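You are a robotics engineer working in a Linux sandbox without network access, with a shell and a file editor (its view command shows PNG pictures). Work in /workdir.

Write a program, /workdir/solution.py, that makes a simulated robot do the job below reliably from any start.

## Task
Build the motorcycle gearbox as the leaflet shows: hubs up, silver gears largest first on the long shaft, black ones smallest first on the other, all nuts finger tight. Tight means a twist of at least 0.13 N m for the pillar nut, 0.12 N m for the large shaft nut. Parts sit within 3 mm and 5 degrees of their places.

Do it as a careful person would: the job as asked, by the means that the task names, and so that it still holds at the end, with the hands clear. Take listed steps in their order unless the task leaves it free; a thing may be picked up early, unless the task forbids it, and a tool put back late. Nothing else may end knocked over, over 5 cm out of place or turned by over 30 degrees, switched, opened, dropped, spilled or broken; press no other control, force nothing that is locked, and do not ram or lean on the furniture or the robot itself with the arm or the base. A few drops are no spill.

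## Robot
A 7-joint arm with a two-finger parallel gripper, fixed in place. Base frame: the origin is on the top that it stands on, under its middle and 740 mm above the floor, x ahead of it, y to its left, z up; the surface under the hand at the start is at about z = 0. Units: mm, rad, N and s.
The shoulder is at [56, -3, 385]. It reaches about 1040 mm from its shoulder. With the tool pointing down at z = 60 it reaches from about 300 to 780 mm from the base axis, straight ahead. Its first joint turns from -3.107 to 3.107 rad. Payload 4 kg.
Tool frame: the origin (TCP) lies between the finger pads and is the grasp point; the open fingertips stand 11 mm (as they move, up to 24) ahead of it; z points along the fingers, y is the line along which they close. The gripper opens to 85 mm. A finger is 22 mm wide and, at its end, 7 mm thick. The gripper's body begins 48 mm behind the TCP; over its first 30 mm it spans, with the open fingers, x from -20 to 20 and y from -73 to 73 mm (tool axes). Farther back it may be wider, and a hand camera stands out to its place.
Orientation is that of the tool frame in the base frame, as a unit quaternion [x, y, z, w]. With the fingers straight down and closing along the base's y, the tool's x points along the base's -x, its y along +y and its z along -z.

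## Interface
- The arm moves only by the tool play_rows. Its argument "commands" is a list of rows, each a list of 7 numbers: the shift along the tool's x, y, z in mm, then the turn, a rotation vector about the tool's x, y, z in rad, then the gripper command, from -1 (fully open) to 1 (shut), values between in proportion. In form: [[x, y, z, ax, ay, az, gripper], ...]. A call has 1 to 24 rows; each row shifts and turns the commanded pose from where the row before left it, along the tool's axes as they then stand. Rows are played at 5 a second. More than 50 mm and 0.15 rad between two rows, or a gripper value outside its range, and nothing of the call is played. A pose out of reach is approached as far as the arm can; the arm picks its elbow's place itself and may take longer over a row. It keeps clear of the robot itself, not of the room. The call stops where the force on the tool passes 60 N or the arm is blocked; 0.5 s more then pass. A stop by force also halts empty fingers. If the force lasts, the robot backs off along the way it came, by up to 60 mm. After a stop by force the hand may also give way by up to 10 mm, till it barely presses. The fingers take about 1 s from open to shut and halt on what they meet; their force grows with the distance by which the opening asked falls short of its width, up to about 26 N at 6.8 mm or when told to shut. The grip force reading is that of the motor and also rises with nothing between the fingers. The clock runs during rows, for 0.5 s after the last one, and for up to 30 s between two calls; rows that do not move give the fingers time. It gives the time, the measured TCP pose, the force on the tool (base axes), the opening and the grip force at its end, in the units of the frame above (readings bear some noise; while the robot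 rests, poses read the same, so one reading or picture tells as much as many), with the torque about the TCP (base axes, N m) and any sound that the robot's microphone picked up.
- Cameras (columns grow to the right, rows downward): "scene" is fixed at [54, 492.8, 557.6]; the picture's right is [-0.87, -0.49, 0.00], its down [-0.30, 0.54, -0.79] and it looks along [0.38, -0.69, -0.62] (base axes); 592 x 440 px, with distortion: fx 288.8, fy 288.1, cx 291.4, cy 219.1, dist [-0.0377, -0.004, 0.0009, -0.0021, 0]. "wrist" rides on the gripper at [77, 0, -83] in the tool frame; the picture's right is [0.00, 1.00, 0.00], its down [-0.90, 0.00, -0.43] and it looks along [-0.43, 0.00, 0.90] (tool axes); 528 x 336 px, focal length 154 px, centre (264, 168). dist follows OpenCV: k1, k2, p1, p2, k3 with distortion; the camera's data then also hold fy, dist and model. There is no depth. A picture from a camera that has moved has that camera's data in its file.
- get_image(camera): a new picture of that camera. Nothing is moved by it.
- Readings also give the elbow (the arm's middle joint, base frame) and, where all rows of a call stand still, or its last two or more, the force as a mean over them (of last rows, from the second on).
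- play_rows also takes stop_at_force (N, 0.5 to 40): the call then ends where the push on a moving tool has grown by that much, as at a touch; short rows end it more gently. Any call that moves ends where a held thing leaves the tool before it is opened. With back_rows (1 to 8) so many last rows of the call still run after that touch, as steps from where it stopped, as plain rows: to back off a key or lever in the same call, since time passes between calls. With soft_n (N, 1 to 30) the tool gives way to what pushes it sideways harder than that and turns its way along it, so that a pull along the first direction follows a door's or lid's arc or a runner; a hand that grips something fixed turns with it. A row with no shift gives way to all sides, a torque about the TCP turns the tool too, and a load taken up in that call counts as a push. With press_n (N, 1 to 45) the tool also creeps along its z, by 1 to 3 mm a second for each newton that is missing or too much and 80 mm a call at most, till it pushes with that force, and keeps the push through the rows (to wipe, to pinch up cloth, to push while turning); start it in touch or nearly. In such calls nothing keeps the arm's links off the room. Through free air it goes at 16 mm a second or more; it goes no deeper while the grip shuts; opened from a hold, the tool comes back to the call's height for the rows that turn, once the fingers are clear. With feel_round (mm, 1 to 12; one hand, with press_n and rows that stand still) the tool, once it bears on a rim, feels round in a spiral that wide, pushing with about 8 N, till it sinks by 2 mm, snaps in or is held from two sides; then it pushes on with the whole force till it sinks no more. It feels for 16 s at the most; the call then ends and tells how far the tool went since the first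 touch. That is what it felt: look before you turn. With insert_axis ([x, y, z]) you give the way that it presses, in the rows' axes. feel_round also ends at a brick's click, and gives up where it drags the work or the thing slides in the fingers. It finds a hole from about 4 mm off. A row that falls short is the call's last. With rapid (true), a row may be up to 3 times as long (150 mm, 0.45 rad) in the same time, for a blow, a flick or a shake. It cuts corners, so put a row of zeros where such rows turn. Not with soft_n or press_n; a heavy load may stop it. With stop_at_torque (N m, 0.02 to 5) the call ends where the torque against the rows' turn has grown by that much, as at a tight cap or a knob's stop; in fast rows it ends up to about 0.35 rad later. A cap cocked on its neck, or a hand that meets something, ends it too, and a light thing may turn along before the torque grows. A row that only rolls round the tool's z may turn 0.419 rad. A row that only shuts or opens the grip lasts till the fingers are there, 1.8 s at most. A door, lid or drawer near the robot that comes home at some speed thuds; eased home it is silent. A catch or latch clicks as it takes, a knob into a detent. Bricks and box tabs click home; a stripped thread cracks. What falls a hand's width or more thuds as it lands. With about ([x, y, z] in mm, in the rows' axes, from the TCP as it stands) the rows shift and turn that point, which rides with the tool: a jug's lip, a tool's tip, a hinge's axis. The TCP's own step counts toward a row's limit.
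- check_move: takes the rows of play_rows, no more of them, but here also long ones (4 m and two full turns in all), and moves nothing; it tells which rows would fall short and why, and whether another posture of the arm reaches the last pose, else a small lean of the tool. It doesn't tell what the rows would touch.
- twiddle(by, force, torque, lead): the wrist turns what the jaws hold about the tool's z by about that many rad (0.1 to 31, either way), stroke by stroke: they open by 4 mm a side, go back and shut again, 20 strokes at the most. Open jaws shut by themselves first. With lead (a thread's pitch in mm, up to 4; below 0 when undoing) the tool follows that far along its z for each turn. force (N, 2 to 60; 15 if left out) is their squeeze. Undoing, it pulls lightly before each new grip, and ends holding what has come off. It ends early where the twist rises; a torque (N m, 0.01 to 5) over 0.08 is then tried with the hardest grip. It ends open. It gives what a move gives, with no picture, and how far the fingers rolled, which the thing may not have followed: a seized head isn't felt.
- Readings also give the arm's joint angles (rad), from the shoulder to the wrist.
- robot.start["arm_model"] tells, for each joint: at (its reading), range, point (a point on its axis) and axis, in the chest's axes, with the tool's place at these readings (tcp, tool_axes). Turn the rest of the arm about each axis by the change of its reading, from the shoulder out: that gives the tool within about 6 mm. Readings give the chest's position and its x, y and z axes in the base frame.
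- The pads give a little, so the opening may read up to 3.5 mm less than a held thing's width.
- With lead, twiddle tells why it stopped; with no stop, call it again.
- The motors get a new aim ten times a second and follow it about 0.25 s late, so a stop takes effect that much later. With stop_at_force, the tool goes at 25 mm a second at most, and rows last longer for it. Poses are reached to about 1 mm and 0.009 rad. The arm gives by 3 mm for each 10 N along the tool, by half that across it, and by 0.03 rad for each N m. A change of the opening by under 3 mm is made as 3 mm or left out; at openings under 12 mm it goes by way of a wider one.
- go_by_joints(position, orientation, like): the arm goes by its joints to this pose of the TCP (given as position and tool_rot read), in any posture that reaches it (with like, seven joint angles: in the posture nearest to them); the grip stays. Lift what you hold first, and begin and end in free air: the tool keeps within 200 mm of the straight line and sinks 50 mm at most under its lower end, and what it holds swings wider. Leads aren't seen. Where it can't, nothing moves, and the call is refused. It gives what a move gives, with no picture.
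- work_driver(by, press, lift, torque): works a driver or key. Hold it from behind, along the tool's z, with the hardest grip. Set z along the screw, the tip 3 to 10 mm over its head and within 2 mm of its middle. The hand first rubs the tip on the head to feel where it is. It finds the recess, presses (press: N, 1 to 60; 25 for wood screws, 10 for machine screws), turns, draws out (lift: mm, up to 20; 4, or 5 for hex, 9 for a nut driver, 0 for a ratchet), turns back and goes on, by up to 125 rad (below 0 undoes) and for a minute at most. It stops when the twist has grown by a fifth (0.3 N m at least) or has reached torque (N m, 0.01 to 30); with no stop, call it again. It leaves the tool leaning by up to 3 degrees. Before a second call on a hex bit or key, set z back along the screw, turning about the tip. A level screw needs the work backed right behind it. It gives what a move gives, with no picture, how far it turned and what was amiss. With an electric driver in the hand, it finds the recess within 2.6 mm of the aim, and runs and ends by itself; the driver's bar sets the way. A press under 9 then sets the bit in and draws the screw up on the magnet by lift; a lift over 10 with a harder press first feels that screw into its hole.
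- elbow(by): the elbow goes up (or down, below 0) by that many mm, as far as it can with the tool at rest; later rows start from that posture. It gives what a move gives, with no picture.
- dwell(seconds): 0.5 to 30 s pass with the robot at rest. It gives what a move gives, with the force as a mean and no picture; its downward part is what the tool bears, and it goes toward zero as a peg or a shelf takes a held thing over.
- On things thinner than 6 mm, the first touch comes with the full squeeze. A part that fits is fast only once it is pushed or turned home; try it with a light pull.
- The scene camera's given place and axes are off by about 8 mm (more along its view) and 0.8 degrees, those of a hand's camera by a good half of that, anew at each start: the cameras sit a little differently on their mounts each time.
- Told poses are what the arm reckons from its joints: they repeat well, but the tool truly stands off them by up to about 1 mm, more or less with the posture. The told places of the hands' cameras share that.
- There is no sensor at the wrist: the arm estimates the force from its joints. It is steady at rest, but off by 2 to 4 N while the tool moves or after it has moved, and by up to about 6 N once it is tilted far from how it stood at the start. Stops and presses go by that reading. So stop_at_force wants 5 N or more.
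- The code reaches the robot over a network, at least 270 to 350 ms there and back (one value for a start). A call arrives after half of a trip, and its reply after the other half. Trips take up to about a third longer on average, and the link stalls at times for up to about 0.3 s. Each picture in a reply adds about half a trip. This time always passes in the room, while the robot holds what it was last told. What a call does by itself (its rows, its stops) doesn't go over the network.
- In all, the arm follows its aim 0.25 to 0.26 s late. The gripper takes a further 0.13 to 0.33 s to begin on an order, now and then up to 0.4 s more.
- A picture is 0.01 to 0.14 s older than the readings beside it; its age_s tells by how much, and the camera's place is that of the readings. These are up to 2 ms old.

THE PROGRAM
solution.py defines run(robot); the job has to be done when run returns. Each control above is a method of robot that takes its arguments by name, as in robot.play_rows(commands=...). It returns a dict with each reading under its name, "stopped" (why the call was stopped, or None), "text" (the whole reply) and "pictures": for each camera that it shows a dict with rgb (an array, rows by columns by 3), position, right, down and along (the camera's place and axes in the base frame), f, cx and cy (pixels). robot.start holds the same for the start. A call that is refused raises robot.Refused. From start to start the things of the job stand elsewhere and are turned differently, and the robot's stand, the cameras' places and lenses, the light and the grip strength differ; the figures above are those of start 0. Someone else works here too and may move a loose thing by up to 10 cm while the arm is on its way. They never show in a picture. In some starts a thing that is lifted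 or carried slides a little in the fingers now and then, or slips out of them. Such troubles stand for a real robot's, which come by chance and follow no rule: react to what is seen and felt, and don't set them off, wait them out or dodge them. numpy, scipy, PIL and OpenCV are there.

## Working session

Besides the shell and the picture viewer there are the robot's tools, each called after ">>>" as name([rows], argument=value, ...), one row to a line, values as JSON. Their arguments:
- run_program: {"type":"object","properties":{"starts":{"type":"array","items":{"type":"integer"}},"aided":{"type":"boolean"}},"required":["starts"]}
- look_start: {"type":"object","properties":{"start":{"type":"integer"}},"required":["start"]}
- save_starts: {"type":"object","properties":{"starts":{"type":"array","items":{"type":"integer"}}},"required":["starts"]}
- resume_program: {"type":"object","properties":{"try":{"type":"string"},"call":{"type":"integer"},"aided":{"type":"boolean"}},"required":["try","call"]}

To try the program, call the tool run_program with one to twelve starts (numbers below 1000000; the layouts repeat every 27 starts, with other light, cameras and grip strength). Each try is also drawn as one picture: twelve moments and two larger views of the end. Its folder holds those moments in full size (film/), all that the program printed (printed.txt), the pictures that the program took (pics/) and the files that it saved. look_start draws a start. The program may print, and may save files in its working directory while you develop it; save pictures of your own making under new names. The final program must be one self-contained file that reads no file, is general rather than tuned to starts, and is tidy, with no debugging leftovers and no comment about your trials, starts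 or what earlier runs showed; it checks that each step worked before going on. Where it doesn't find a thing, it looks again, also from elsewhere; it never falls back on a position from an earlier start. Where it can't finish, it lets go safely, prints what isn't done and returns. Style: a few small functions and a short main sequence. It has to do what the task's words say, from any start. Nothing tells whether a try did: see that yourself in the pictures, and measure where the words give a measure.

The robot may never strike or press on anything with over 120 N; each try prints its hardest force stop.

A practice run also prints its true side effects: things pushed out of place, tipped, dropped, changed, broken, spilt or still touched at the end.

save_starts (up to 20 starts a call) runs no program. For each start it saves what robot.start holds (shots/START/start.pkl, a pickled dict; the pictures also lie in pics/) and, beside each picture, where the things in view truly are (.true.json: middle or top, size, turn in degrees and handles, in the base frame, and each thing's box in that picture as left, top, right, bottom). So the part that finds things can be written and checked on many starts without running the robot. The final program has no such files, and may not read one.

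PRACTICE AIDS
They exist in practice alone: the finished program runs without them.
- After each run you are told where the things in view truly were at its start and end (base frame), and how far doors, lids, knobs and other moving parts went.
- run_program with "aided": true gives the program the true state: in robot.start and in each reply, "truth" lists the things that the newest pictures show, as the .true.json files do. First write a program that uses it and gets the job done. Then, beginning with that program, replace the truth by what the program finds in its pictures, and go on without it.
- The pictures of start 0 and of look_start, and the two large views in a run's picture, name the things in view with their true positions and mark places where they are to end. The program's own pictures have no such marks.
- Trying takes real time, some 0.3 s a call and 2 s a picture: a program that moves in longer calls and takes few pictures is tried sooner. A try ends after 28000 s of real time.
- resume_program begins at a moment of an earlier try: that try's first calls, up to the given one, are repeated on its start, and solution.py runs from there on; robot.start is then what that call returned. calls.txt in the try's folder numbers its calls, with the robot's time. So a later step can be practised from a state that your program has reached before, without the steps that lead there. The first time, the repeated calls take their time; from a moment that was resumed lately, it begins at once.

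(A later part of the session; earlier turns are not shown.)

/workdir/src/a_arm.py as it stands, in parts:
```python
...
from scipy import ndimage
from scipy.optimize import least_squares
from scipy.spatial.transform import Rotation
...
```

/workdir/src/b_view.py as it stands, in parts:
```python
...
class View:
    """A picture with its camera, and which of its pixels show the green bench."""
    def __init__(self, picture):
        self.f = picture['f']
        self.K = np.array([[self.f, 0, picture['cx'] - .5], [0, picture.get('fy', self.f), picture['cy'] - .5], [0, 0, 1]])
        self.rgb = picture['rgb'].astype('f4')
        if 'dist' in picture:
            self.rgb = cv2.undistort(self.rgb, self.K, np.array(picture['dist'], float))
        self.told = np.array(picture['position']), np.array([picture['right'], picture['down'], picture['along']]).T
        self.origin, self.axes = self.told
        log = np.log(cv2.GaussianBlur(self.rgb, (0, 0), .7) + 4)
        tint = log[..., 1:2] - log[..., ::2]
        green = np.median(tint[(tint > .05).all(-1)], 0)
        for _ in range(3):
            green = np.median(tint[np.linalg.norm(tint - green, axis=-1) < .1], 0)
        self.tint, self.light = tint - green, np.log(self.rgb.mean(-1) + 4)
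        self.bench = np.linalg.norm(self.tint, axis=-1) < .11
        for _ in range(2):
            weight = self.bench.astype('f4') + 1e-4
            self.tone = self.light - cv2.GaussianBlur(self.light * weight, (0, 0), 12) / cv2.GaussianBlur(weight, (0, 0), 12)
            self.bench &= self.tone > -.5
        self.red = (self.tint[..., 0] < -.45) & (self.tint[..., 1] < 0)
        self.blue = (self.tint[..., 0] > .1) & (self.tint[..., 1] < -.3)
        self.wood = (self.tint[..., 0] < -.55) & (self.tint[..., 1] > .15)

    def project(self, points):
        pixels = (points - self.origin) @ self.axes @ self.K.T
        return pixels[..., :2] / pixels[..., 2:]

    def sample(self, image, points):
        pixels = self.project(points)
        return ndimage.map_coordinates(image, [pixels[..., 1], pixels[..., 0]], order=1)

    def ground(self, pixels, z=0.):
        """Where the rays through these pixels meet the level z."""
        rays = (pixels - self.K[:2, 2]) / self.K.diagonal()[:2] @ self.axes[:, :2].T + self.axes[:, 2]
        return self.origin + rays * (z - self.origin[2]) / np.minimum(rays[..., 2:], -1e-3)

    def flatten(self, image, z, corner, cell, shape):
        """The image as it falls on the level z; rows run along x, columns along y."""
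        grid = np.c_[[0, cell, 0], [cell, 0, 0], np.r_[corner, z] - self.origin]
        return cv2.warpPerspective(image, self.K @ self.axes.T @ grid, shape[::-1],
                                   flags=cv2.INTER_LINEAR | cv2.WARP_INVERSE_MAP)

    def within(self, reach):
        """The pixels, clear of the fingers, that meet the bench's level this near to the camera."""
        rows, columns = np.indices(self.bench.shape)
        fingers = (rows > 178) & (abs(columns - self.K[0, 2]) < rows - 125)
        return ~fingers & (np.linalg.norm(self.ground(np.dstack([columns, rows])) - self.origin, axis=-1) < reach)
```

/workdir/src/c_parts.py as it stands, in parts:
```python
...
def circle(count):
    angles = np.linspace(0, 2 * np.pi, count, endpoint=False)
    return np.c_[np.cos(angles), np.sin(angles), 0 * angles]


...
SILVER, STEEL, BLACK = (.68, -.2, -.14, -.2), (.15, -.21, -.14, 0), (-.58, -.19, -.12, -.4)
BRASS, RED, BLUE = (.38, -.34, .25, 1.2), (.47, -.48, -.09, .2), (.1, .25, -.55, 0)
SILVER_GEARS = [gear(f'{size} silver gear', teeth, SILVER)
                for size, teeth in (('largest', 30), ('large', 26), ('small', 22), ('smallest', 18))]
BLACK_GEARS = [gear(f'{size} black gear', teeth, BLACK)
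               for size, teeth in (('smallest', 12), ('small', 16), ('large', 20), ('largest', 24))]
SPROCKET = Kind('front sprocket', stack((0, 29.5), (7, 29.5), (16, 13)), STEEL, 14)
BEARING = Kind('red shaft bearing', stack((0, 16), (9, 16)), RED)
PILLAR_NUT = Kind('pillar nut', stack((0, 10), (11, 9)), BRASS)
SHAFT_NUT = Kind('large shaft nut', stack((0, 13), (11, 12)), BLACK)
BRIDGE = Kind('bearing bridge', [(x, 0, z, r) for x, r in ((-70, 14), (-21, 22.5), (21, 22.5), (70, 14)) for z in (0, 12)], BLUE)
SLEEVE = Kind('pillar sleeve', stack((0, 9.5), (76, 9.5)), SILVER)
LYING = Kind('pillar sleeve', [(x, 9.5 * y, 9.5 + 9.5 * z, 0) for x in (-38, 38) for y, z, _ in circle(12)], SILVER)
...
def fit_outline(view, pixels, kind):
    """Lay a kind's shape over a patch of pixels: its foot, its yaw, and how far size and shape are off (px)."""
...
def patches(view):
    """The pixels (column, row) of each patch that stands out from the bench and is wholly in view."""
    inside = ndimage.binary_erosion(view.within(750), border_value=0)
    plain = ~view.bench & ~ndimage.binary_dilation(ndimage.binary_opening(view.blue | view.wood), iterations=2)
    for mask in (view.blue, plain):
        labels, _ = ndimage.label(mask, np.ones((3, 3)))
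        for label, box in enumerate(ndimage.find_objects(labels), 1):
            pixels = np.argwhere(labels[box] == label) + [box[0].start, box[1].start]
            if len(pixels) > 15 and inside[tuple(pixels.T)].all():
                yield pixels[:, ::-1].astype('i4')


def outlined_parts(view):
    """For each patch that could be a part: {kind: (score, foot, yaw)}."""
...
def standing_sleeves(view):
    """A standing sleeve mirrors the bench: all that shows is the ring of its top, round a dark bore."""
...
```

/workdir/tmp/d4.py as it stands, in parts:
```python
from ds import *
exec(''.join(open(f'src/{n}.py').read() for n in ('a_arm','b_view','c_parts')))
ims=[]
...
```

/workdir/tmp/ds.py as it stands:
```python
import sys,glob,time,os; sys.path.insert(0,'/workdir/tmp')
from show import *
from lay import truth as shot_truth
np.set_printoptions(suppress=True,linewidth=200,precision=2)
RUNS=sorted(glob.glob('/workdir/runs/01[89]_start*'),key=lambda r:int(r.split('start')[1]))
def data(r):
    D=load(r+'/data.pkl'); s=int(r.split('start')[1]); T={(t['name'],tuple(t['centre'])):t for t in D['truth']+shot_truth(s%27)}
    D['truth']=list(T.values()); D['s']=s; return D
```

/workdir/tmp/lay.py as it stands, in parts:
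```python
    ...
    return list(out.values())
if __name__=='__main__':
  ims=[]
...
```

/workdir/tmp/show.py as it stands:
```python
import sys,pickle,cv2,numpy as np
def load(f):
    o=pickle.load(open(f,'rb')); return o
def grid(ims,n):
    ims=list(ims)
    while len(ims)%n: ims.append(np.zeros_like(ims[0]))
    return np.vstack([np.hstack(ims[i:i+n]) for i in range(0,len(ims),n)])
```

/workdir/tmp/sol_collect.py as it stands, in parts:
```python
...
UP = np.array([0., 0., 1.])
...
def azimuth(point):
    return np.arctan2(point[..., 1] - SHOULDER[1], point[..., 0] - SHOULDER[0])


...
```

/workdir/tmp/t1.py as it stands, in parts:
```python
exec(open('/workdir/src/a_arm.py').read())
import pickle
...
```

```bash
cd /workdir; python - <<'E'
s=open('/workdir/src/b_view.py').read()
s=s.replace('''        self.wood = (self.tint[..., 0] < -.55) & (self.tint[..., 1] > .15)
''','''        self.wood = ndimage.binary_opening((self.tint[..., 0] < -.42) & (self.tint[..., 1] > .12), np.ones((7, 7)))
''')
s=s.replace('''    def project(self''','''    def remount(self, error):
        """Correct the camera's place by a shift (mm) and a turn (mrad) in its own axes."""
        origin, axes = self.told
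        self.origin, self.axes = origin + axes @ error[:3], axes @ Rotation.from_rotvec(error[3:] / 1000).as_matrix()

    def project(self''')
open('/workdir/src/b_view.py','w').write(s)
s=open('/workdir/src/c_parts.py').read()
s=s.replace("ndimage.binary_opening(view.blue | view.wood), iterations=2)","ndimage.binary_opening(view.blue) | view.wood, iterations=2)")
s=s.replace("BLUE = (.38, -.34, .25, 1.2), (.47, -.48, -.09, .2), (.1, .25, -.55, 0)","BLUE = (.38, -.34, .25, 1.2), (.47, -.48, -.09, .2), (.3, .22, -.62, 0)")
s+='''

class Spot:
    """A place on the bench where something has been seen, and what it may be."""

    def __init__(self, layer):
        self.layer, self.scores, self.sightings = layer, {}, []
        self.kind = self.foot = self.yaw = None

    def add(self, view, guesses):
        self.sightings.append((view, guesses))
        for kind, (score, foot, _) in guesses.items():
            self.scores[kind] = self.scores.get(kind, 0) + score * (300 / max(np.linalg.norm(foot - view.origin), 200)) ** 2
        self.settle(max(self.scores, key=self.scores.get))

    def settle(self, kind):
        """Take it for this kind, and place it by the latest close sighting, else by the closest."""
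        seen = [(max(np.linalg.norm(g[kind][1] - view.origin), 300), *g[kind][1:]) for view, g in self.sightings if kind in g]
        self.kind, (_, self.foot, self.yaw) = kind, min(seen[::-1], key=lambda sighting: sighting[0])

    def gone(self, view):
        """Whether this picture shows bare bench where the thing should be."""
        top = self.foot + [0, 0, self.kind.height]
        probes = top + np.vstack([r * circle(8) for r in np.linspace(3, .8 * self.kind.radius, 4)])
        return (probes - view.origin).dot(view.axes[:, 2]).min() > 30 and \\
            view.sample((view.bench & view.within(600)).astype('f4'), probes).min() > .5


def track(spots, view):
    """Bring the spots up to date with a picture."""
    spots[:] = [spot for spot in spots if not spot.gone(view)]
    for guesses in (*outlined_parts(view), *standing_sleeves(view)):
        kind = max(guesses, key=lambda kind: guesses[kind][0])
        layer = kind is SLEEVE, kind is BRIDGE
        near = [s for s in spots if s.layer == layer and np.linalg.norm(s.foot - guesses[kind][1]) < 12]
        if not near:
            spots.append(Spot(layer))
        (near or spots)[-1].add(view, guesses)


def identify(spots, wanted):
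    """Share the spots out among the wanted kinds; None where no spot fits."""
    forms = [[max((SLEEVE, LYING), key=lambda k: spot.scores.get(k, 0)) if kind is SLEEVE else kind for spot in spots]
             for kind in wanted]
    scores = np.array([[spot.scores.get(form, 0) for form, spot in zip(row, spots)] + [3] * len(wanted) for row in forms])
    found = []
    for row, column in zip(*linear_sum_assignment(scores, maximize=True)):
        found.append(spots[column] if column < len(spots) else None)
        if found[-1]:
            found[-1].settle(forms[row][column])
    return found


def mount_error(spots):
    """The error of the hand camera's mount that makes all sightings of each part agree best."""
    sightings = [(index, view, guesses[spot.kind][1] + [0, 0, 6]) for index, spot in enumerate(spots)
                 for view, guesses in spot.sightings if spot.kind in guesses and spot.kind.height < 19]
    part, views, points = zip(*sightings)
    origins, axes = np.array([v.told[0] for v in views]), np.array([v.told[1] for v in views])
    rays = np.array([(point - v.origin) @ v.axes for v, point in zip(views, points)])
    weights = 1 / (.3 + (np.linalg.norm(rays, axis=1) / 400) ** 2)
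    share = np.equal.outer(part, part) * weights ** 2

    def misses(error):
        starts = origins + axes @ error[:3]
        ways = np.einsum('nij,nj->ni', axes, Rotation.from_rotvec(error[3:] / 1000).apply(rays))
        hits = (starts + ways * (6 - starts[:, 2:]) / ways[:, 2:])[:, :2]
        return np.r_[(weights[:, None] * (hits - share @ hits / share.sum(1, keepdims=True))).ravel(), error / 10]
    return least_squares(misses, np.zeros(6), loss='soft_l1', f_scale=.7).x
'''
open('/workdir/src/c_parts.py','w').write(s)
s=open('/workdir/src/a_arm.py').read()
s=s.replace("import least_squares","import least_squares, linear_sum_assignment")
open('/workdir/src/a_arm.py','w').write(s)
E
cat > tmp/d5.py <<'E'
from ds import *
exec(''.join(open(f'src/{n}.py').read() for n in ('a_arm','b_view','c_parts')))
ALL=[*SILVER_GEARS,*BLACK_GEARS,SLEEVE,SLEEVE,BRIDGE,BEARING,BEARING,PILLAR_NUT,PILLAR_NUT,SPROCKET,SHAFT_NUT]
def report(tag,spots,T):
    F=identify(spots,ALL); bad=[]; es=[]
    for k,f in zip(ALL,F):
        ts=[t for t in T if t['name']==k.name]
        if f is None: bad.append(k.name+' MISSING'); continue
        if not ts: continue
        e=min(np.linalg.norm(f.foot[:2]-t['centre'][:2]) for t in ts)
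        if e>6: bad.append(f'{k.name} off {e:.0f} sc={f.scores[f.kind]:.0f}')
        else: es.append(e)
    junk=sorted([(round(s.scores[s.kind]),s.kind.name[-8:]) for s in spots if s not in F])[::-1][:2]
    print(f'  {tag} n={len(spots)} err {np.mean(es):.2f} {np.max(es):.2f} minscore {min((round(f.scores[f.kind]),f.kind.name) for f in F if f)} junk {junk}',*bad); return F
if __name__=='__main__':
  for r in RUNS:
    D=data(r); t0=time.time(); V=[View(w['pic']) for w in D['views']]; tags=[w['tag'] for w in D['views']]; spots=[]
    print(D['s'],tags.count('survey'))
    for v,t in zip(V,tags):
        if t=='survey': track(spots,v)
    report('survey',spots,D['truth'])
    for v,t in zip(V,tags):
        if t=='base': track(spots,v)
    F=identify(spots,ALL); err=mount_error([f for f in F if f]); spots=[]
    for v,t in zip(V,tags):
        v.remount(err)
        if t in('base','survey'): track(spots,v)
    report('calib ',spots,D['truth'])
    for v,t in zip(V,tags):
        if t not in('base','survey'): track(spots,v)
    F=report('close ',spots,D['truth']); e2=mount_error([f for f in F if f]); print('  ',err,e2,round(time.time()-t0)); np.save(r+'/err.npy',[err,e2])
E
python tmp/d5.py
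```

```text
109 11
  survey n=50 err 4.22 5.95 minscore (7, 'small silver gear') junk [(4, 'r sleeve'), (4, 'r sleeve')]
  calib  n=54 err 1.14 3.73 minscore (7, 'small silver gear') junk [(19, 'r sleeve'), (9, 'r sleeve')]
  close  n=54 err 0.93 3.31 minscore (13, 'small silver gear') junk [(25, 'r sleeve'), (25, 'r sleeve')]
   [ 1.63 -1.21  3.43  2.28  6.41 -0.07] [ 1.69 -2.11  3.62  0.29  6.47 -0.36] 24
111 12
  survey n=75 err 2.19 3.36 minscore (12, 'bearing bridge') junk [(5, 'r sleeve'), (5, 'r sleeve')]
  calib  n=76 err 2.81 4.34 minscore (16, 'bearing bridge') junk [(19, 'r sleeve'), (15, 'r sleeve')] pillar sleeve off 174 sc=19
  close  n=74 err 2.19 3.05 minscore (42, 'pillar sleeve') junk [(27, 'r sleeve'), (26, 'r sleeve')]
   [-0.68  1.86  0.73  6.16  1.29 -5.53] [-0.88  2.26  0.5   7.26  1.96 -5.37] 26
112 12
  survey n=43 err 2.05 4.29 minscore (4, 'smallest black gear') junk [(5, 'ver gear'), (5, 'r sleeve')]
  calib  n=51 err 1.25 3.06 minscore (7, 'bearing bridge') junk [(14, 'r sleeve'), (10, 'r sleeve')] pillar sleeve off 426 sc=32
  close  n=53 err 1.46 2.61 minscore (17, 'bearing bridge') junk [(27, 'r sleeve'), (24, 'r sleeve')]
   [ 0.44 -1.36  7.77  1.28  0.54  1.05] [ 0.4  -1.36  7.75  1.29  0.47  1.6 ] 21
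114 10
  survey n=44 err 4.68 5.95 minscore (10, 'large shaft nut') junk [(4, 'r sleeve'), (3, 'r sleeve')] largest silver gear off 7 sc=23 largest black gear off 6 sc=12 pillar sleeve off 6 sc=10 red shaft bearing off 9 sc=16
  calib  n=49 err 1.17 2.47 minscore (11, 'large shaft nut') junk [(11, 'r sleeve'), (9, 'r sleeve')] pillar sleeve off 434 sc=14
  close  n=43 err 1.53 2.75 minscore (25, 'large shaft nut') junk [(16, 'r sleeve'), (10, 'r sleeve')]
   [ 1.3  -1.02  8.85 -4.26 -5.57 -4.64] [ 1.31 -0.34  8.52 -2.61 -5.52 -4.59] 20
115 11
  survey n=60 err 3.03 4.47 minscore (6, 'red shaft bearing') junk [(13, 'sprocket'), (5, 'r sleeve')] large silver gear off 7 sc=10 pillar nut off 8 sc=19 front sprocket off 8 sc=13
  calib  n=73 err 1.51 2.79 minscore (11, 'red shaft bearing') junk [(21, 'r sleeve'), (17, 'r sleeve')]
  close  n=62 err 1.69 2.73 minscore (48, 'large silver gear') junk [(50, 'r sleeve'), (27, 'r sleeve')] pillar sleeve off 6 sc=65
   [-0.47 -1.38  5.59  5.52 -4.26  1.23] [-0.53 -1.32  5.63  5.99 -3.67  2.03] 28
116 11
  survey n=67 err 3.33 4.63 minscore (14, 'largest silver gear') junk [(6, ' bearing'), (5, 'r sleeve')] largest silver gear off 7 sc=14 large silver gear off 7 sc=24 small black gear off 8 sc=18 pillar sleeve off 7 sc=20 pillar nut off 6 sc=27
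  calib  n=58 err 2.36 3.83 minscore (21, 'largest silver gear') junk [(29, 'r sleeve'), (22, 'r sleeve')]
  close  n=62 err 1.57 3.18 minscore (36, 'bearing bridge') junk [(27, 'r sleeve'), (25, 'r sleeve')]
   [ 4.39 -1.43  2.29 -0.85 -1.9   6.23] [ 4.57 -1.59  1.97 -1.56 -2.51  6.31] 24
118 10
  survey n=48 err 2.74 5.49 minscore (12, 'smallest black gear') junk [(10, 'r sleeve'), (6, 'r sleeve')]
  calib  n=57 err 1.17 1.87 minscore (20, 'largest silver gear') junk [(13, 'r sleeve'), (10, 'r sleeve')] pillar sleeve off 295 sc=21
  close  n=58 err 1.31 4.60 minscore (39, 'bearing bridge') junk [(27, 'r sleeve'), (24, 'r sleeve')]
   [ 3.02 -2.22  1.66 -1.5   1.63 -7.41] [ 3.72 -1.9   1.59 -0.65  0.31 -7.95] 20
120 12
  survey n=43 err 2.07 3.63 minscore (6, 'largest black gear') junk [(6, 'r sleeve'), (5, 'r sleeve')]
  calib  n=56 err 1.94 3.63 minscore (20, 'smallest black gear') junk [(19, 'r sleeve'), (10, 'r sleeve')] pillar sleeve off 242 sc=22
  close  n=52 err 1.62 3.45 minscore (36, 'bearing bridge') junk [(34, 'g bridge'), (27, 'r sleeve')]
   [ 3.06  0.2   2.25  5.57 -2.59 -2.75] [ 3.34  0.17  2.01  5.16 -2.98 -2.91] 22
121 11
  survey n=35 err 4.15 5.79 minscore (5, 'pillar sleeve') junk [(4, 'r sleeve'), (4, 'r sleeve')]
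  calib  n=41 err 1.23 3.75 minscore (11, 'red shaft bearing') junk [(10, 'r sleeve'), (10, 'r sleeve')] pillar sleeve off 340 sc=12
  close  n=48 err 0.80 1.52 minscore (32, 'bearing bridge') junk [(27, 'r sleeve'), (27, 'r sleeve')]
   [ 0.68  2.9   2.62  0.86 -8.07  9.86] [ 1.02  2.59  2.41 -0.29 -8.9   9.57] 17
124 10
  survey n=42 err 3.39 4.60 minscore (8, 'bearing bridge') junk [(6, 'ver gear'), (6, 'r sleeve')]
  calib  n=49 err 1.61 2.43 minscore (15, 'pillar sleeve') junk [(15, 'r sleeve'), (13, 'r sleeve')] pillar sleeve off 572 sc=21
  close  n=47 err 1.85 3.34 minscore (37, 'bearing bridge') junk [(19, 'r sleeve'), (17, 'r sleeve')]
   [-1.88  1.46  2.85  3.21 -0.02 -5.42] [-1.71  1.5   2.7   3.21 -0.57 -5.6 ] 17
126 12
  survey n=61 err 4.91 4.91 minscore (5, 'pillar sleeve') junk [(12, 'ack gear'), (9, 'ver gear')] large silver gear off 12 sc=6 small silver gear off 8 sc=10 smallest silver gear off 10 sc=11 smallest black gear off 227 sc=13 small black gear off 8 sc=19 large black gear off 7 sc=24 largest black gear off 7 sc=18 pillar sleeve off 247 sc=6 pillar sleeve off 409 sc=5 bearing bridge off 9 sc=11 red shaft bearing off 11 sc=11 red shaft bearing off 12 sc=9 pillar nut off 6 sc=20 pillar nut off 9 sc=16 front sprocket off 6 sc=20
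  calib  n=43 err 1.42 3.44 minscore (10, 'pillar sleeve') junk [(10, 'r sleeve'), (9, 'r sleeve')]
  close  n=47 err 0.76 1.48 minscore (27, 'pillar sleeve') junk [(27, 'r sleeve'), (27, 'r sleeve')] pillar sleeve off 230 sc=27
   [-3.76 -0.68  7.12  8.41 -8.11  1.97] [-4.12 -0.84  6.71  7.76 -7.51  2.16] 22
130 13
  survey n=50 err 5.54 5.87 minscore (6, 'pillar sleeve') junk [(12, 'g bridge'), (8, 'ack gear')] large silver gear off 9 sc=10 smallest silver gear off 6 sc=10 smallest black gear off 7 sc=16 small black gear off 10 sc=17 large black gear off 8 sc=22 largest black gear off 9 sc=18 pillar sleeve off 8 sc=6 bearing bridge off 6 sc=13 red shaft bearing off 8 sc=11 pillar nut off 7 sc=15 pillar nut off 10 sc=16 front sprocket off 7 sc=15
  calib  n=38 err 1.07 2.36 minscore (15, 'front sprocket') junk [(20, 'r sleeve'), (18, 'r sleeve')] pillar sleeve off 6 sc=27
  close  n=45 err 1.00 2.22 minscore (37, 'large silver gear') junk [(22, 'ver gear'), (18, 'r sleeve')]
   [-5.96  1.53  5.44  6.44 -6.21  5.54] [-5.33  1.16  5.53  6.15 -7.63  4.77] 21
```

```bash
cd /workdir; cat > tmp/d6.py <<'E'
from d5 import *
for r in RUNS:
    D=data(r); err=np.load(r+'/err.npy'); out=[]
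    for w in D['views']:
        if not isinstance(w['tag'],tuple): continue
        n,c=w['tag']; c=np.array(c); v=View(w['pic'])
        if np.linalg.norm(v.origin-c)>300 or 'sleeve' in n: continue
        row=[]
        for e in err:
            v.remount(e); g=[(np.linalg.norm(x[1][:2]-c[:2]),x[1],x[2]) for G in outlined_parts(v) for k,x in G.items() if k.name==n]
            if not g: break
            d=min(g,key=lambda x:x[0])[1][:2]-c[:2]; a=azimuth(c); row+=[d@[np.cos(a),np.sin(a)],d@[-np.sin(a),np.cos(a)]]
        if len(row)<4 or abs(row[0])>9: print('   not seen',n,np.linalg.norm(v.origin-c).round()); continue
        h=(np.arctan2(*(v.origin-w['p'])[1::-1])-a+np.pi)%(2*np.pi)-np.pi
        out.append([*row,np.degrees(h),np.hypot(c[0]-60,c[1])])
    o=np.array(out); z=abs(o[:,4])<40; print(D['s'],len(o),'rad/tan mean',o[z,:4].mean(0),'sd',o[z,:4].std(0),'others',o[~z][:,[0,1,4]].round(1).tolist())
E
python tmp/d6.py
```

```text
109 11 rad/tan mean [-0.33  0.15 -0.01  0.1 ] sd [0.7  0.44 0.67 0.44] others [[-0.3, 1.0, -91.6], [0.2, -0.4, 58.0]]
111 11 rad/tan mean [-1.19  1.64 -1.23  1.7 ] sd [0.45 0.53 0.44 0.54] others [[-2.4, 0.1, 91.0], [0.0, 1.2, 90.1]]
   not seen bearing bridge 177.0
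112 10 rad/tan mean [0.14 0.52 0.16 0.51] sd [0.53 0.59 0.53 0.59] others [[-0.0, 1.2, 89.7]]
114 14 rad/tan mean [0.46 0.79 0.31 0.79] sd [0.8  0.48 0.77 0.45] others [[-0.7, 0.8, 88.7], [1.0, 0.8, 57.9], [1.1, 0.6, 88.7]]
115 12 rad/tan mean [-1.45  0.36 -1.44  0.26] sd [0.42 0.68 0.4  0.68] others [[-0.4, -0.4, -89.5], [-2.1, 0.1, 60.7], [-1.4, 0.7, -59.8], [-0.8, 0.8, 90.4]]
   not seen bearing bridge 182.0
116 9 rad/tan mean [ 0.4  -1.17  0.54 -1.23] sd [0.65 0.98 0.63 0.98] others [[0.9, -1.6, -63.0], [-0.2, -1.3, 86.7]]
   not seen bearing bridge 183.0
118 13 rad/tan mean [-0.   -0.6  -0.07 -1.01] sd [0.45 0.55 0.51 0.55] others [[-0.2, -1.4, 87.2], [-0.7, -0.6, 87.6], [-0.7, -0.8, -63.1], [0.5, -0.8, -65.2]]
120 11 rad/tan mean [0.39 0.71 0.45 0.53] sd [0.75 0.47 0.74 0.47] others [[0.6, 1.4, 87.3], [1.0, 1.4, 57.5], [0.1, -1.5, 56.5]]
   not seen bearing bridge 184.0
121 11 rad/tan mean [ 0.15 -0.01  0.32 -0.15] sd [0.37 0.4  0.37 0.39] others [[0.5, 0.4, -60.5], [0.8, 1.2, -60.2]]
   not seen bearing bridge 183.0
124 11 rad/tan mean [-1.11 -0.52 -1.08 -0.59] sd [0.29 0.47 0.29 0.47] others [[-0.7, -0.8, -88.6], [-0.9, -1.0, -59.1], [-1.5, -1.0, 61.3]]
126 12 rad/tan mean [-0.04 -0.69  0.16 -0.47] sd [0.42 0.44 0.43 0.43] others [[0.2, 0.5, -56.0], [0.3, -0.2, 92.5], [-0.2, 0.1, -55.2], [-0.2, -1.0, -57.1]]
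   not seen bearing bridge 180.0
130 12 rad/tan mean [-0.1   0.5   0.14  0.19] sd [0.6  0.59 0.62 0.59] others [[-0.1, 0.5, -85.8], [0.2, 0.6, -85.6], [1.2, 0.7, -54.9], [0.8, -1.1, 63.9]]
```

```bash
cd /workdir; cat > tmp/d7.py <<'E'
from d5 import *
ims=[]
def rough(V):
    C,cell,shape=np.array([-700.,-1000.]),8.,(226,251); red=0
    for v in V: red=red+v.flatten((v.red&v.within(650)).astype('u1'),0,C,cell,shape)
for r in RUNS:
    D=data(r); err=np.load(r+'/err.npy')[0]; fits=[]; V=[]
    for w in D['views']:
        if w['tag'] not in('base',): continue
        v=View(w['pic']); v.remount(err); V.append(v)
        red=ndimage.binary_opening(v.red); lab,_=ndimage.label(~v.bench&ndimage.binary_dilation(red,iterations=3))
        px=np.argwhere(v.red&v.within(600))[:,::-1].astype('i4'); g=v.ground(px); 
        lab,n=ndimage.label(ndimage.binary_dilation(v.red,iterations=1)&v.within(600)); keep=np.zeros_like(v.red)
        for i,b in enumerate(ndimage.find_objects(lab),1):
            p=np.argwhere(lab[b]==i)+[b[0].start,b[1].start]; g=v.ground(p[:,::-1])
            if np.ptp(g,axis=0).max()>55 and np.linalg.norm(g-D['base'],axis=1).max()<175: keep[tuple(p.T)]=True
        px=np.argwhere(keep&v.red)[:,::-1].astype('i4')
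        if len(px)<20: print('none'); continue
        f,y,sz,sh=fit_outline(v,px,PLATE); fits.append([*f[:2],np.degrees(y)%180,sz,sh])
    F=np.array(fits); m=np.median(F,0); print(D['s'],m,D['base'][:2]); print('   ',*[(f-m*[1,1,1,0,0]).round(1) for f in F])
    y=np.radians(m[2]); e=np.array([np.cos(y),np.sin(y),0]); n=np.cross(UP,e); a,b=np.meshgrid(np.arange(-135,135,.7),np.arange(-70,70,.7))
    P=np.r_[m[:2],12]+a[...,None]*e+b[...,None]*n
    ims.append(np.median([np.dstack([v.sample(v.rgb[...,k],P) for k in (2,1,0)]) for v in V],0).astype('u1'))
    np.save(r+'/base.npy',m)
cv2.imwrite('tmp/a.png',grid(ims,4))
E
python tmp/d7.py
```

```text
none
none
none
none
none
109 [317.31  34.36  38.48 -36.01   4.88] [380.  24.]
    [  0.    0.    0.  -36.    4.9]
none
none
111 [337.55 268.13 158.93 -18.9    6.13] [388. 264.]
    [ -0.5  -2.6   0.4 -15.4   6.9] [ -52.7   33.2 -153.   -38.6    5.3] [  6.2  -3.8  -0.4 -19.7   8.6] [  0.5   2.6   0.7 -18.1   5. ]
none
112 [ 256.39 -117.32   42.86  -22.15    6.26] [ 244. -144.]
    [-27.4 -12.6  87.5 -26.3   6.7] [12.7 30.2  0.  -9.   4. ] [13.  28.2 -0.3 -8.6  3.7] [  0.    0.  -20.2 -22.2   9.4] [-27.1 -10.2  99.1 -27.2   6.3]
none
114 [252.7   38.49  88.05 -22.89   6.78] [260.  16.]
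    [  0.  -15.3  87.  -24.7   6.8] [-1.3 39.   0.  -9.2  4. ] [ -9.4   0.   40.3 -19.1   6.8] [ 10.    8.2 -19.8 -22.9  10.1] [  0.4 -17.3 -82.  -27.7   6.4]
none
none
none
none
none
115 [344.12 -17.06  48.9  -14.28   6.41] [388.  -8.]
    [  0.    0.    0.  -14.3   6.4]
none
none
none
none
none
116 [343.19 -13.23  48.08 -13.36   5.77] [388.   0.]
    [  0.    0.    0.  -13.4   5.8]
none
none
none
118 [258.33 104.86  68.44 -19.19   8.01] [284.  72.]
    [  0.  -18.  -15.8 -19.2   8. ] [-0.9 26.  18.6 -8.9  4.6] [  5.9   0.    0.  -19.3   8.7]
none
none
none
120 [430.71 269.6   23.12 -33.96   6.87] [460. 272.]
    [-104.5   31.7  -16.1  -36.4    6.2] [  0.    0.  136.9 -13.3   6.9] [ 51.  -52.2   0.  -34.    7.4]
none
none
121 [355.77  -1.64 134.94 -26.12   5.63] [356.   8.]
    [ 30.7  34.7   7.4 -32.4   4. ] [-40.  -27.3  -7.4 -38.3   5.3] [-19.8   0.1 -37.2 -19.9   7.5] [ 19.8  -0.1  21.6 -14.1   6. ]
none
none
none
none
none
124 [ 483.21 -192.37   38.42  -19.92    8.79] [ 460. -200.]
    [  0.    0.    0.  -19.9   8.8]
none
none
none
126 [499.87 128.03  49.58 -18.67   6.1 ] [516. 152.]
    [-15.    0.   -8.7 -14.4   6.1] [  0.    9.3   0.  -18.7   8.4] [ 27.7 -13.2   3.2 -27.4   3.7]
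none
130 [361.97   6.41  50.4  -26.98   6.84] [388.  24.]
    [ 32.5  20.9  76.4 -33.5   5.6] [-16.4   0.  -29.2 -20.2   8.1] [  2.5  12.9 121.  -27.    8. ] [  0.  -70.6   0.  -36.2   4.4] [-16.  -15.4  -9.9 -15.9   6.8]
```

View /workdir/tmp/a.png

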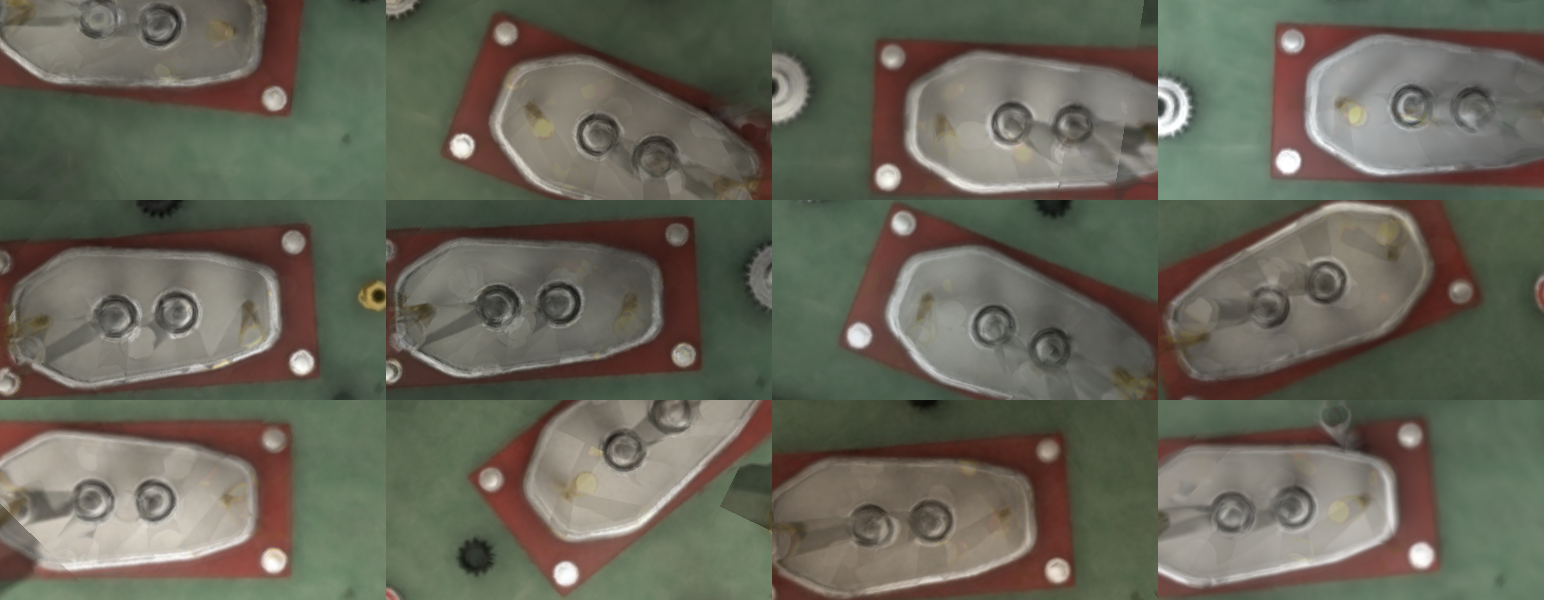

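```bash
cd /workdir; cat > tmp/d8.py <<'E'
from d5 import *
ims=[]
for r in RUNS:
    D=data(r)
    for w in [w for w in D['views'] if w['tag']=='base'][1:3]:
        v=View(w['pic']); o=ndimage.binary_erosion((v.tint[...,0]<-.4)&(v.tone<.1)&v.within(420)); print(D['s'],np.percentile(v.tint[o],[3,20,50,80,97],axis=0).T.ravel(),np.median(v.tone[o]).round(2),o.sum())
    im=w['pic']['rgb'][...,::-1].copy(); im[v.red]=(255,0,255); ims.append(im[:260,100:430])
cv2.imwrite('tmp/a.png',grid(ims,4))
E
python tmp/d8.py
```

```text
109 [-0.88 -0.83 -0.77 -0.6  -0.53 -0.09 -0.07 -0.05 -0.02  0.26] -0.32 2759
109 [-0.86 -0.81 -0.75 -0.66 -0.57 -0.13 -0.11 -0.07 -0.04 -0.  ] -0.3 1615
111 [-0.85 -0.79 -0.7  -0.61 -0.53 -0.13 -0.12 -0.1  -0.08 -0.02] -0.28 2288
111 [-0.78 -0.72 -0.69 -0.63 -0.56 -0.15 -0.13 -0.11 -0.09 -0.04] -0.19 1955
112 [-0.86 -0.78 -0.7  -0.63 -0.53 -0.18 -0.16 -0.09 -0.05 -0.02] -0.18 2594
112 [-0.78 -0.73 -0.7  -0.63 -0.55 -0.12 -0.1  -0.08 -0.07  0.02] -0.27 1434
114 [-0.87 -0.79 -0.7  -0.61 -0.53 -0.15 -0.13 -0.12 -0.09 -0.04] -0.31 2748
114 [-0.85 -0.79 -0.66 -0.59 -0.52 -0.14 -0.13 -0.11 -0.06 -0.03] -0.15 1582
115 [-0.81 -0.74 -0.67 -0.61 -0.52 -0.11 -0.09 -0.07 -0.05  0.06] -0.21 2173
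115 [-0.75 -0.68 -0.64 -0.6  -0.54 -0.15 -0.11 -0.09 -0.07 -0.01] -0.14 1359
116 [-0.89 -0.84 -0.8  -0.63 -0.53 -0.1  -0.08 -0.06 -0.03  0.03] -0.34 2422
116 [-0.83 -0.77 -0.74 -0.67 -0.58 -0.15 -0.13 -0.08 -0.06 -0.02] -0.31 1974
118 [-0.85 -0.78 -0.7  -0.59 -0.53 -0.15 -0.13 -0.11 -0.09 -0.04] -0.25 2024
118 [-0.85 -0.79 -0.7  -0.6  -0.54 -0.15 -0.13 -0.1  -0.07 -0.02] -0.38 2088
120 [-0.91 -0.83 -0.73 -0.65 -0.57 -0.15 -0.1  -0.08 -0.05 -0.01] -0.26 2801
120 [-0.83 -0.74 -0.7  -0.64 -0.56 -0.2  -0.18 -0.14 -0.07 -0.03] -0.27 2323
121 [-0.85 -0.78 -0.71 -0.62 -0.51 -0.14 -0.12 -0.09 -0.07 -0.04] -0.25 2645
121 [-0.78 -0.74 -0.7  -0.61 -0.52 -0.13 -0.11 -0.09 -0.07 -0.01] -0.22 1881
124 [-0.93 -0.83 -0.76 -0.65 -0.52 -0.13 -0.1  -0.08 -0.05  0.01] -0.32 2359
124 [-0.83 -0.76 -0.71 -0.65 -0.54 -0.15 -0.12 -0.1  -0.07 -0.02] -0.25 3309
126 [-0.9  -0.85 -0.77 -0.67 -0.56 -0.12 -0.09 -0.06 -0.01  0.05] -0.27 3075
126 [-0.84 -0.73 -0.67 -0.61 -0.55 -0.14 -0.11 -0.09 -0.05  0.  ] -0.15 1450
130 [-0.79 -0.67 -0.61 -0.55 -0.5  -0.13 -0.12 -0.11 -0.08  0.29] -0.19 2217
130 [-0.76 -0.71 -0.61 -0.57 -0.53 -0.13 -0.12 -0.12 -0.1  -0.06] -0.22 1585
```

View /workdir/tmp/a.png

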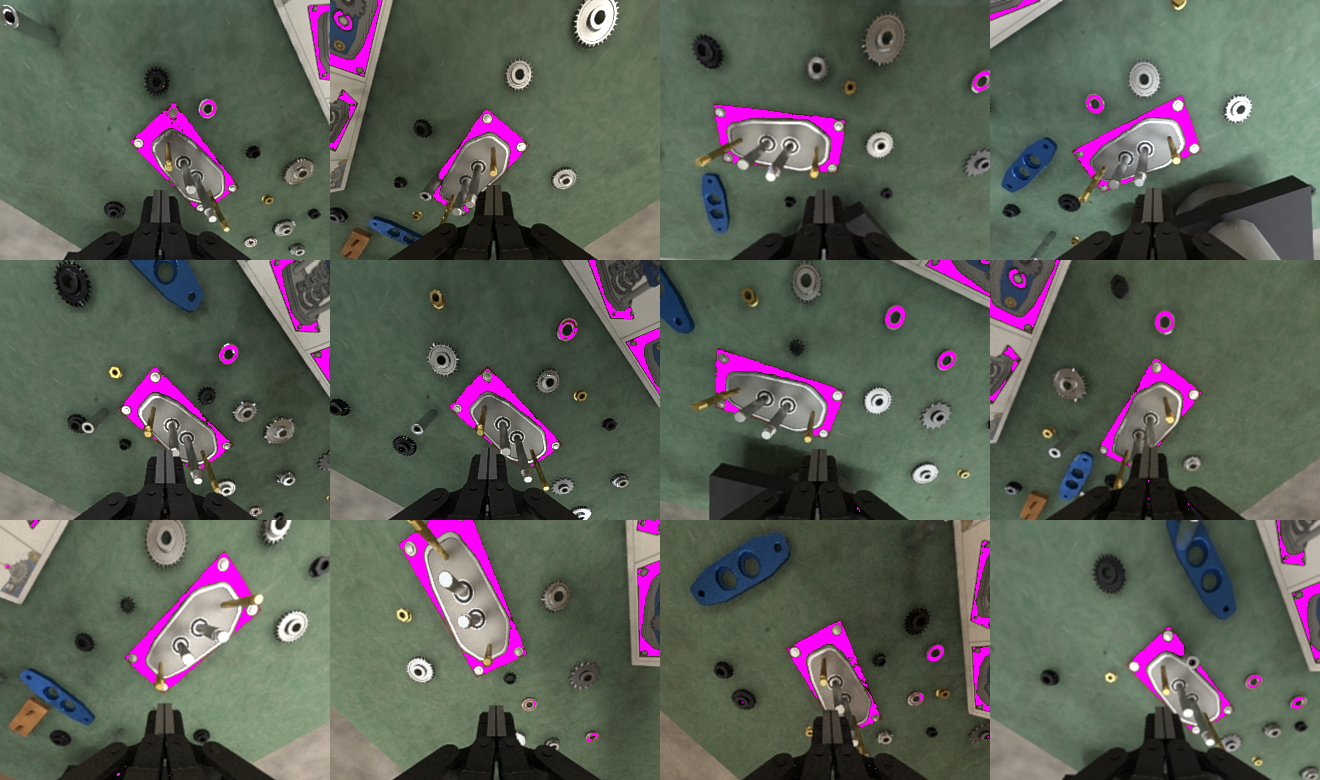

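```bash
cd /workdir; cat >> src/c_parts.py <<'E'


def locate_base(views, rough):
    """The middle of the red plate, and the way from there to the long shaft."""
    corner, shape = rough[:2] - 200, (400, 400)
    red = bench = 1e-6
    for view in views:
        weight = (300 / np.linalg.norm(view.origin - rough)) ** 4 * view.within(650)
        slab = [[view.flatten((mask * weight).astype('f4'), z, corner, 1, shape) for z in (0, 6)] for mask in (view.red, view.bench)]
        red, bench = red + np.minimum(*slab[0]), bench + np.maximum(*slab[1])
    share = red / (red + bench + .02)
    labels, count = ndimage.label(ndimage.binary_opening(bench < red + .02, iterations=3))
    plate = labels == 1 + np.argmax(ndimage.sum(share, labels, np.arange(count) + 1))
    (x, y), sides, angle = cv2.minAreaRect(np.argwhere(plate).astype('i4'))
    yaw = np.radians(angle + 90 * (sides[1] > sides[0]))

    def frame(pose, along, across):
        spots = (pose[0] + 1j * pose[1] + (along + 1j * across) * np.exp(1j * pose[2]))
        return [spots.real, spots.imag]

    sharp = ndimage.gaussian_filter(bench / (red + bench), 1.5)
    along = np.r_[np.tile(np.linspace(-110, 110, 45), 2), np.repeat([-117, 117], 21)]
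    across = np.r_[np.repeat([-55, 55], 45), np.tile(np.linspace(-50, 50, 21), 2)]
    fit = least_squares(lambda pose: ndimage.map_coordinates(sharp, frame(pose, along, across), order=1) - .5,
                        [x, y, yaw], x_scale=[1, 1, .01], loss='soft_l1', f_scale=.1)
    rim = np.mgrid[25:55, -44:45:88]
    bare = [ndimage.map_coordinates(red, frame(fit.x, side * rim[0], rim[1]), order=1).mean() for side in (1, -1)]
    yaw = fit.x[2] + np.pi * (bare[0] > bare[1])
    return np.r_[corner + fit.x[:2], 0], np.array([np.cos(yaw), np.sin(yaw), 0]), sides, bare, fit.fun
E
cat > tmp/d7.py <<'E'
from d5 import *
ims=[]
for r in RUNS:
    D=data(r); err=np.load(r+'/err.npy')[0]; V=[]
    for w in D['views']:
        if w['tag'] not in('base','survey'): continue
        v=View(w['pic']); v.remount(err); v.tag=w['tag']; V.append(v)
    t=time.time(); c,e,sides,bare,fun=locate_base(V,D['base']); t=time.time()-t
    c2,e2,*_=locate_base([v for v in V if v.tag=='survey'],D['base'])
    print(D['s'],c,np.degrees(np.arctan2(e[1],e[0])).round(2),np.array(sides),np.array(bare),'res',np.percentile(fun,[10,50,90]),'survey only',c2-c,np.cross(e,e2)[2].round(4),e@e2>0,round(t,1))
    n=np.cross(UP,e); a,b=np.meshgrid(np.arange(-12,12,.25),np.arange(-12,12,.25)); row=[]
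    for x,z in ((-70,122.5),(-21,116),(21,139),(70,122.5)):
        P=c+z*UP+(a[...,None]+x)*e+b[...,None]*n
        im=np.median([np.dstack([v.sample(v.rgb[...,k],P) for k in (2,1,0)]) for v in V if v.tag=='base' and v.sample(v.within(700)*1.,P).min()>.5] or [np.zeros((96,96,3))],0).astype('u1')
        cv2.circle(im,(48,48),32,(0,0,255),1); im[47:50,47:50]=(255,0,0); row.append(im)
    ims.append(np.hstack(row)); np.save(r+'/base.npy',[c,e])
cv2.imwrite('tmp/a.png',grid(ims,3))
E
python tmp/d7.py
```

```text
109 [318.71 -33.94   0.  ] -134.67 [236.88 112.43] [3.28 0.  ] res [-0.43 -0.2  -0.01] survey only [-0.39 -0.88  0.  ] -0.0052 True 0.3
111 [299.02 249.98   0.  ] 0.35 [228. 113.] [0.01 1.55] res [-0.5  -0.14  0.04] survey only [-0.7   0.19  0.  ] -0.0009 True 0.3
112 [282.83 -70.81   0.  ] -135.02 [236.44 112.85] [1.32 0.  ] res [-0.35 -0.21 -0.06] survey only [0.4  0.37 0.  ] 0.0115 True 0.2
114 [249.99  99.25   0.  ] -89.63 [113.23 233.5 ] [1.57 0.01] res [-0.5  -0.22 -0.01] survey only [ 0.39 -1.25  0.  ] -0.0064 True 0.2
115 [317.34 -33.61   0.  ] -134.61 [235.47 112.43] [3.16 0.  ] res [-0.42 -0.16 -0.03] survey only [ 0.27 -0.67  0.  ] -0.0074 True 0.2
116 [319.35 -35.67   0.  ] -135.11 [236.17 111.72] [3.53 0.  ] res [-0.39 -0.19 -0.02] survey only [ 1.24 -1.08  0.  ] 0.0011 True 0.2
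118 [249.5  148.48   0.  ] -89.95 [237. 113.] [2.   0.01] res [-0.37 -0.23 -0.04] survey only [0.78 0.81 0.  ] -0.0036 True 0.2
120 [399.91 251.55   0.  ] 0.03 [113. 237.] [2.29 0.01] res [-0.31 -0.24 -0.11] survey only [0.46 0.43 0.  ] 0.004 True 0.3
121 [389.19 -36.03   0.  ] -44.76 [112.43 236.17] [2.6 0. ] res [-0.38 -0.23 -0.07] survey only [ 0.56 -0.18  0.  ] -0.0046 True 0.2
124 [ 547.35 -199.55    0.  ] -179.95 [229. 113.] [1.61 0.02] res [-0.5  -0.21  0.  ] survey only [ 0.41 -0.24  0.  ] -0.0015 True 0.2
126 [460.17 106.41   0.  ] -134.78 [236.17 112.43] [2.9 0. ] res [-0.39 -0.16 -0.04] survey only [-0.18 -0.79  0.  ] -0.0044 True 0.3
130 [319.14 -34.13   0.  ] -134.8 [236.17 112.43] [1.9  0.02] res [-0.36 -0.14  0.03] survey only [-0.25 -0.85  0.  ] 0.0024 True 0.3
```

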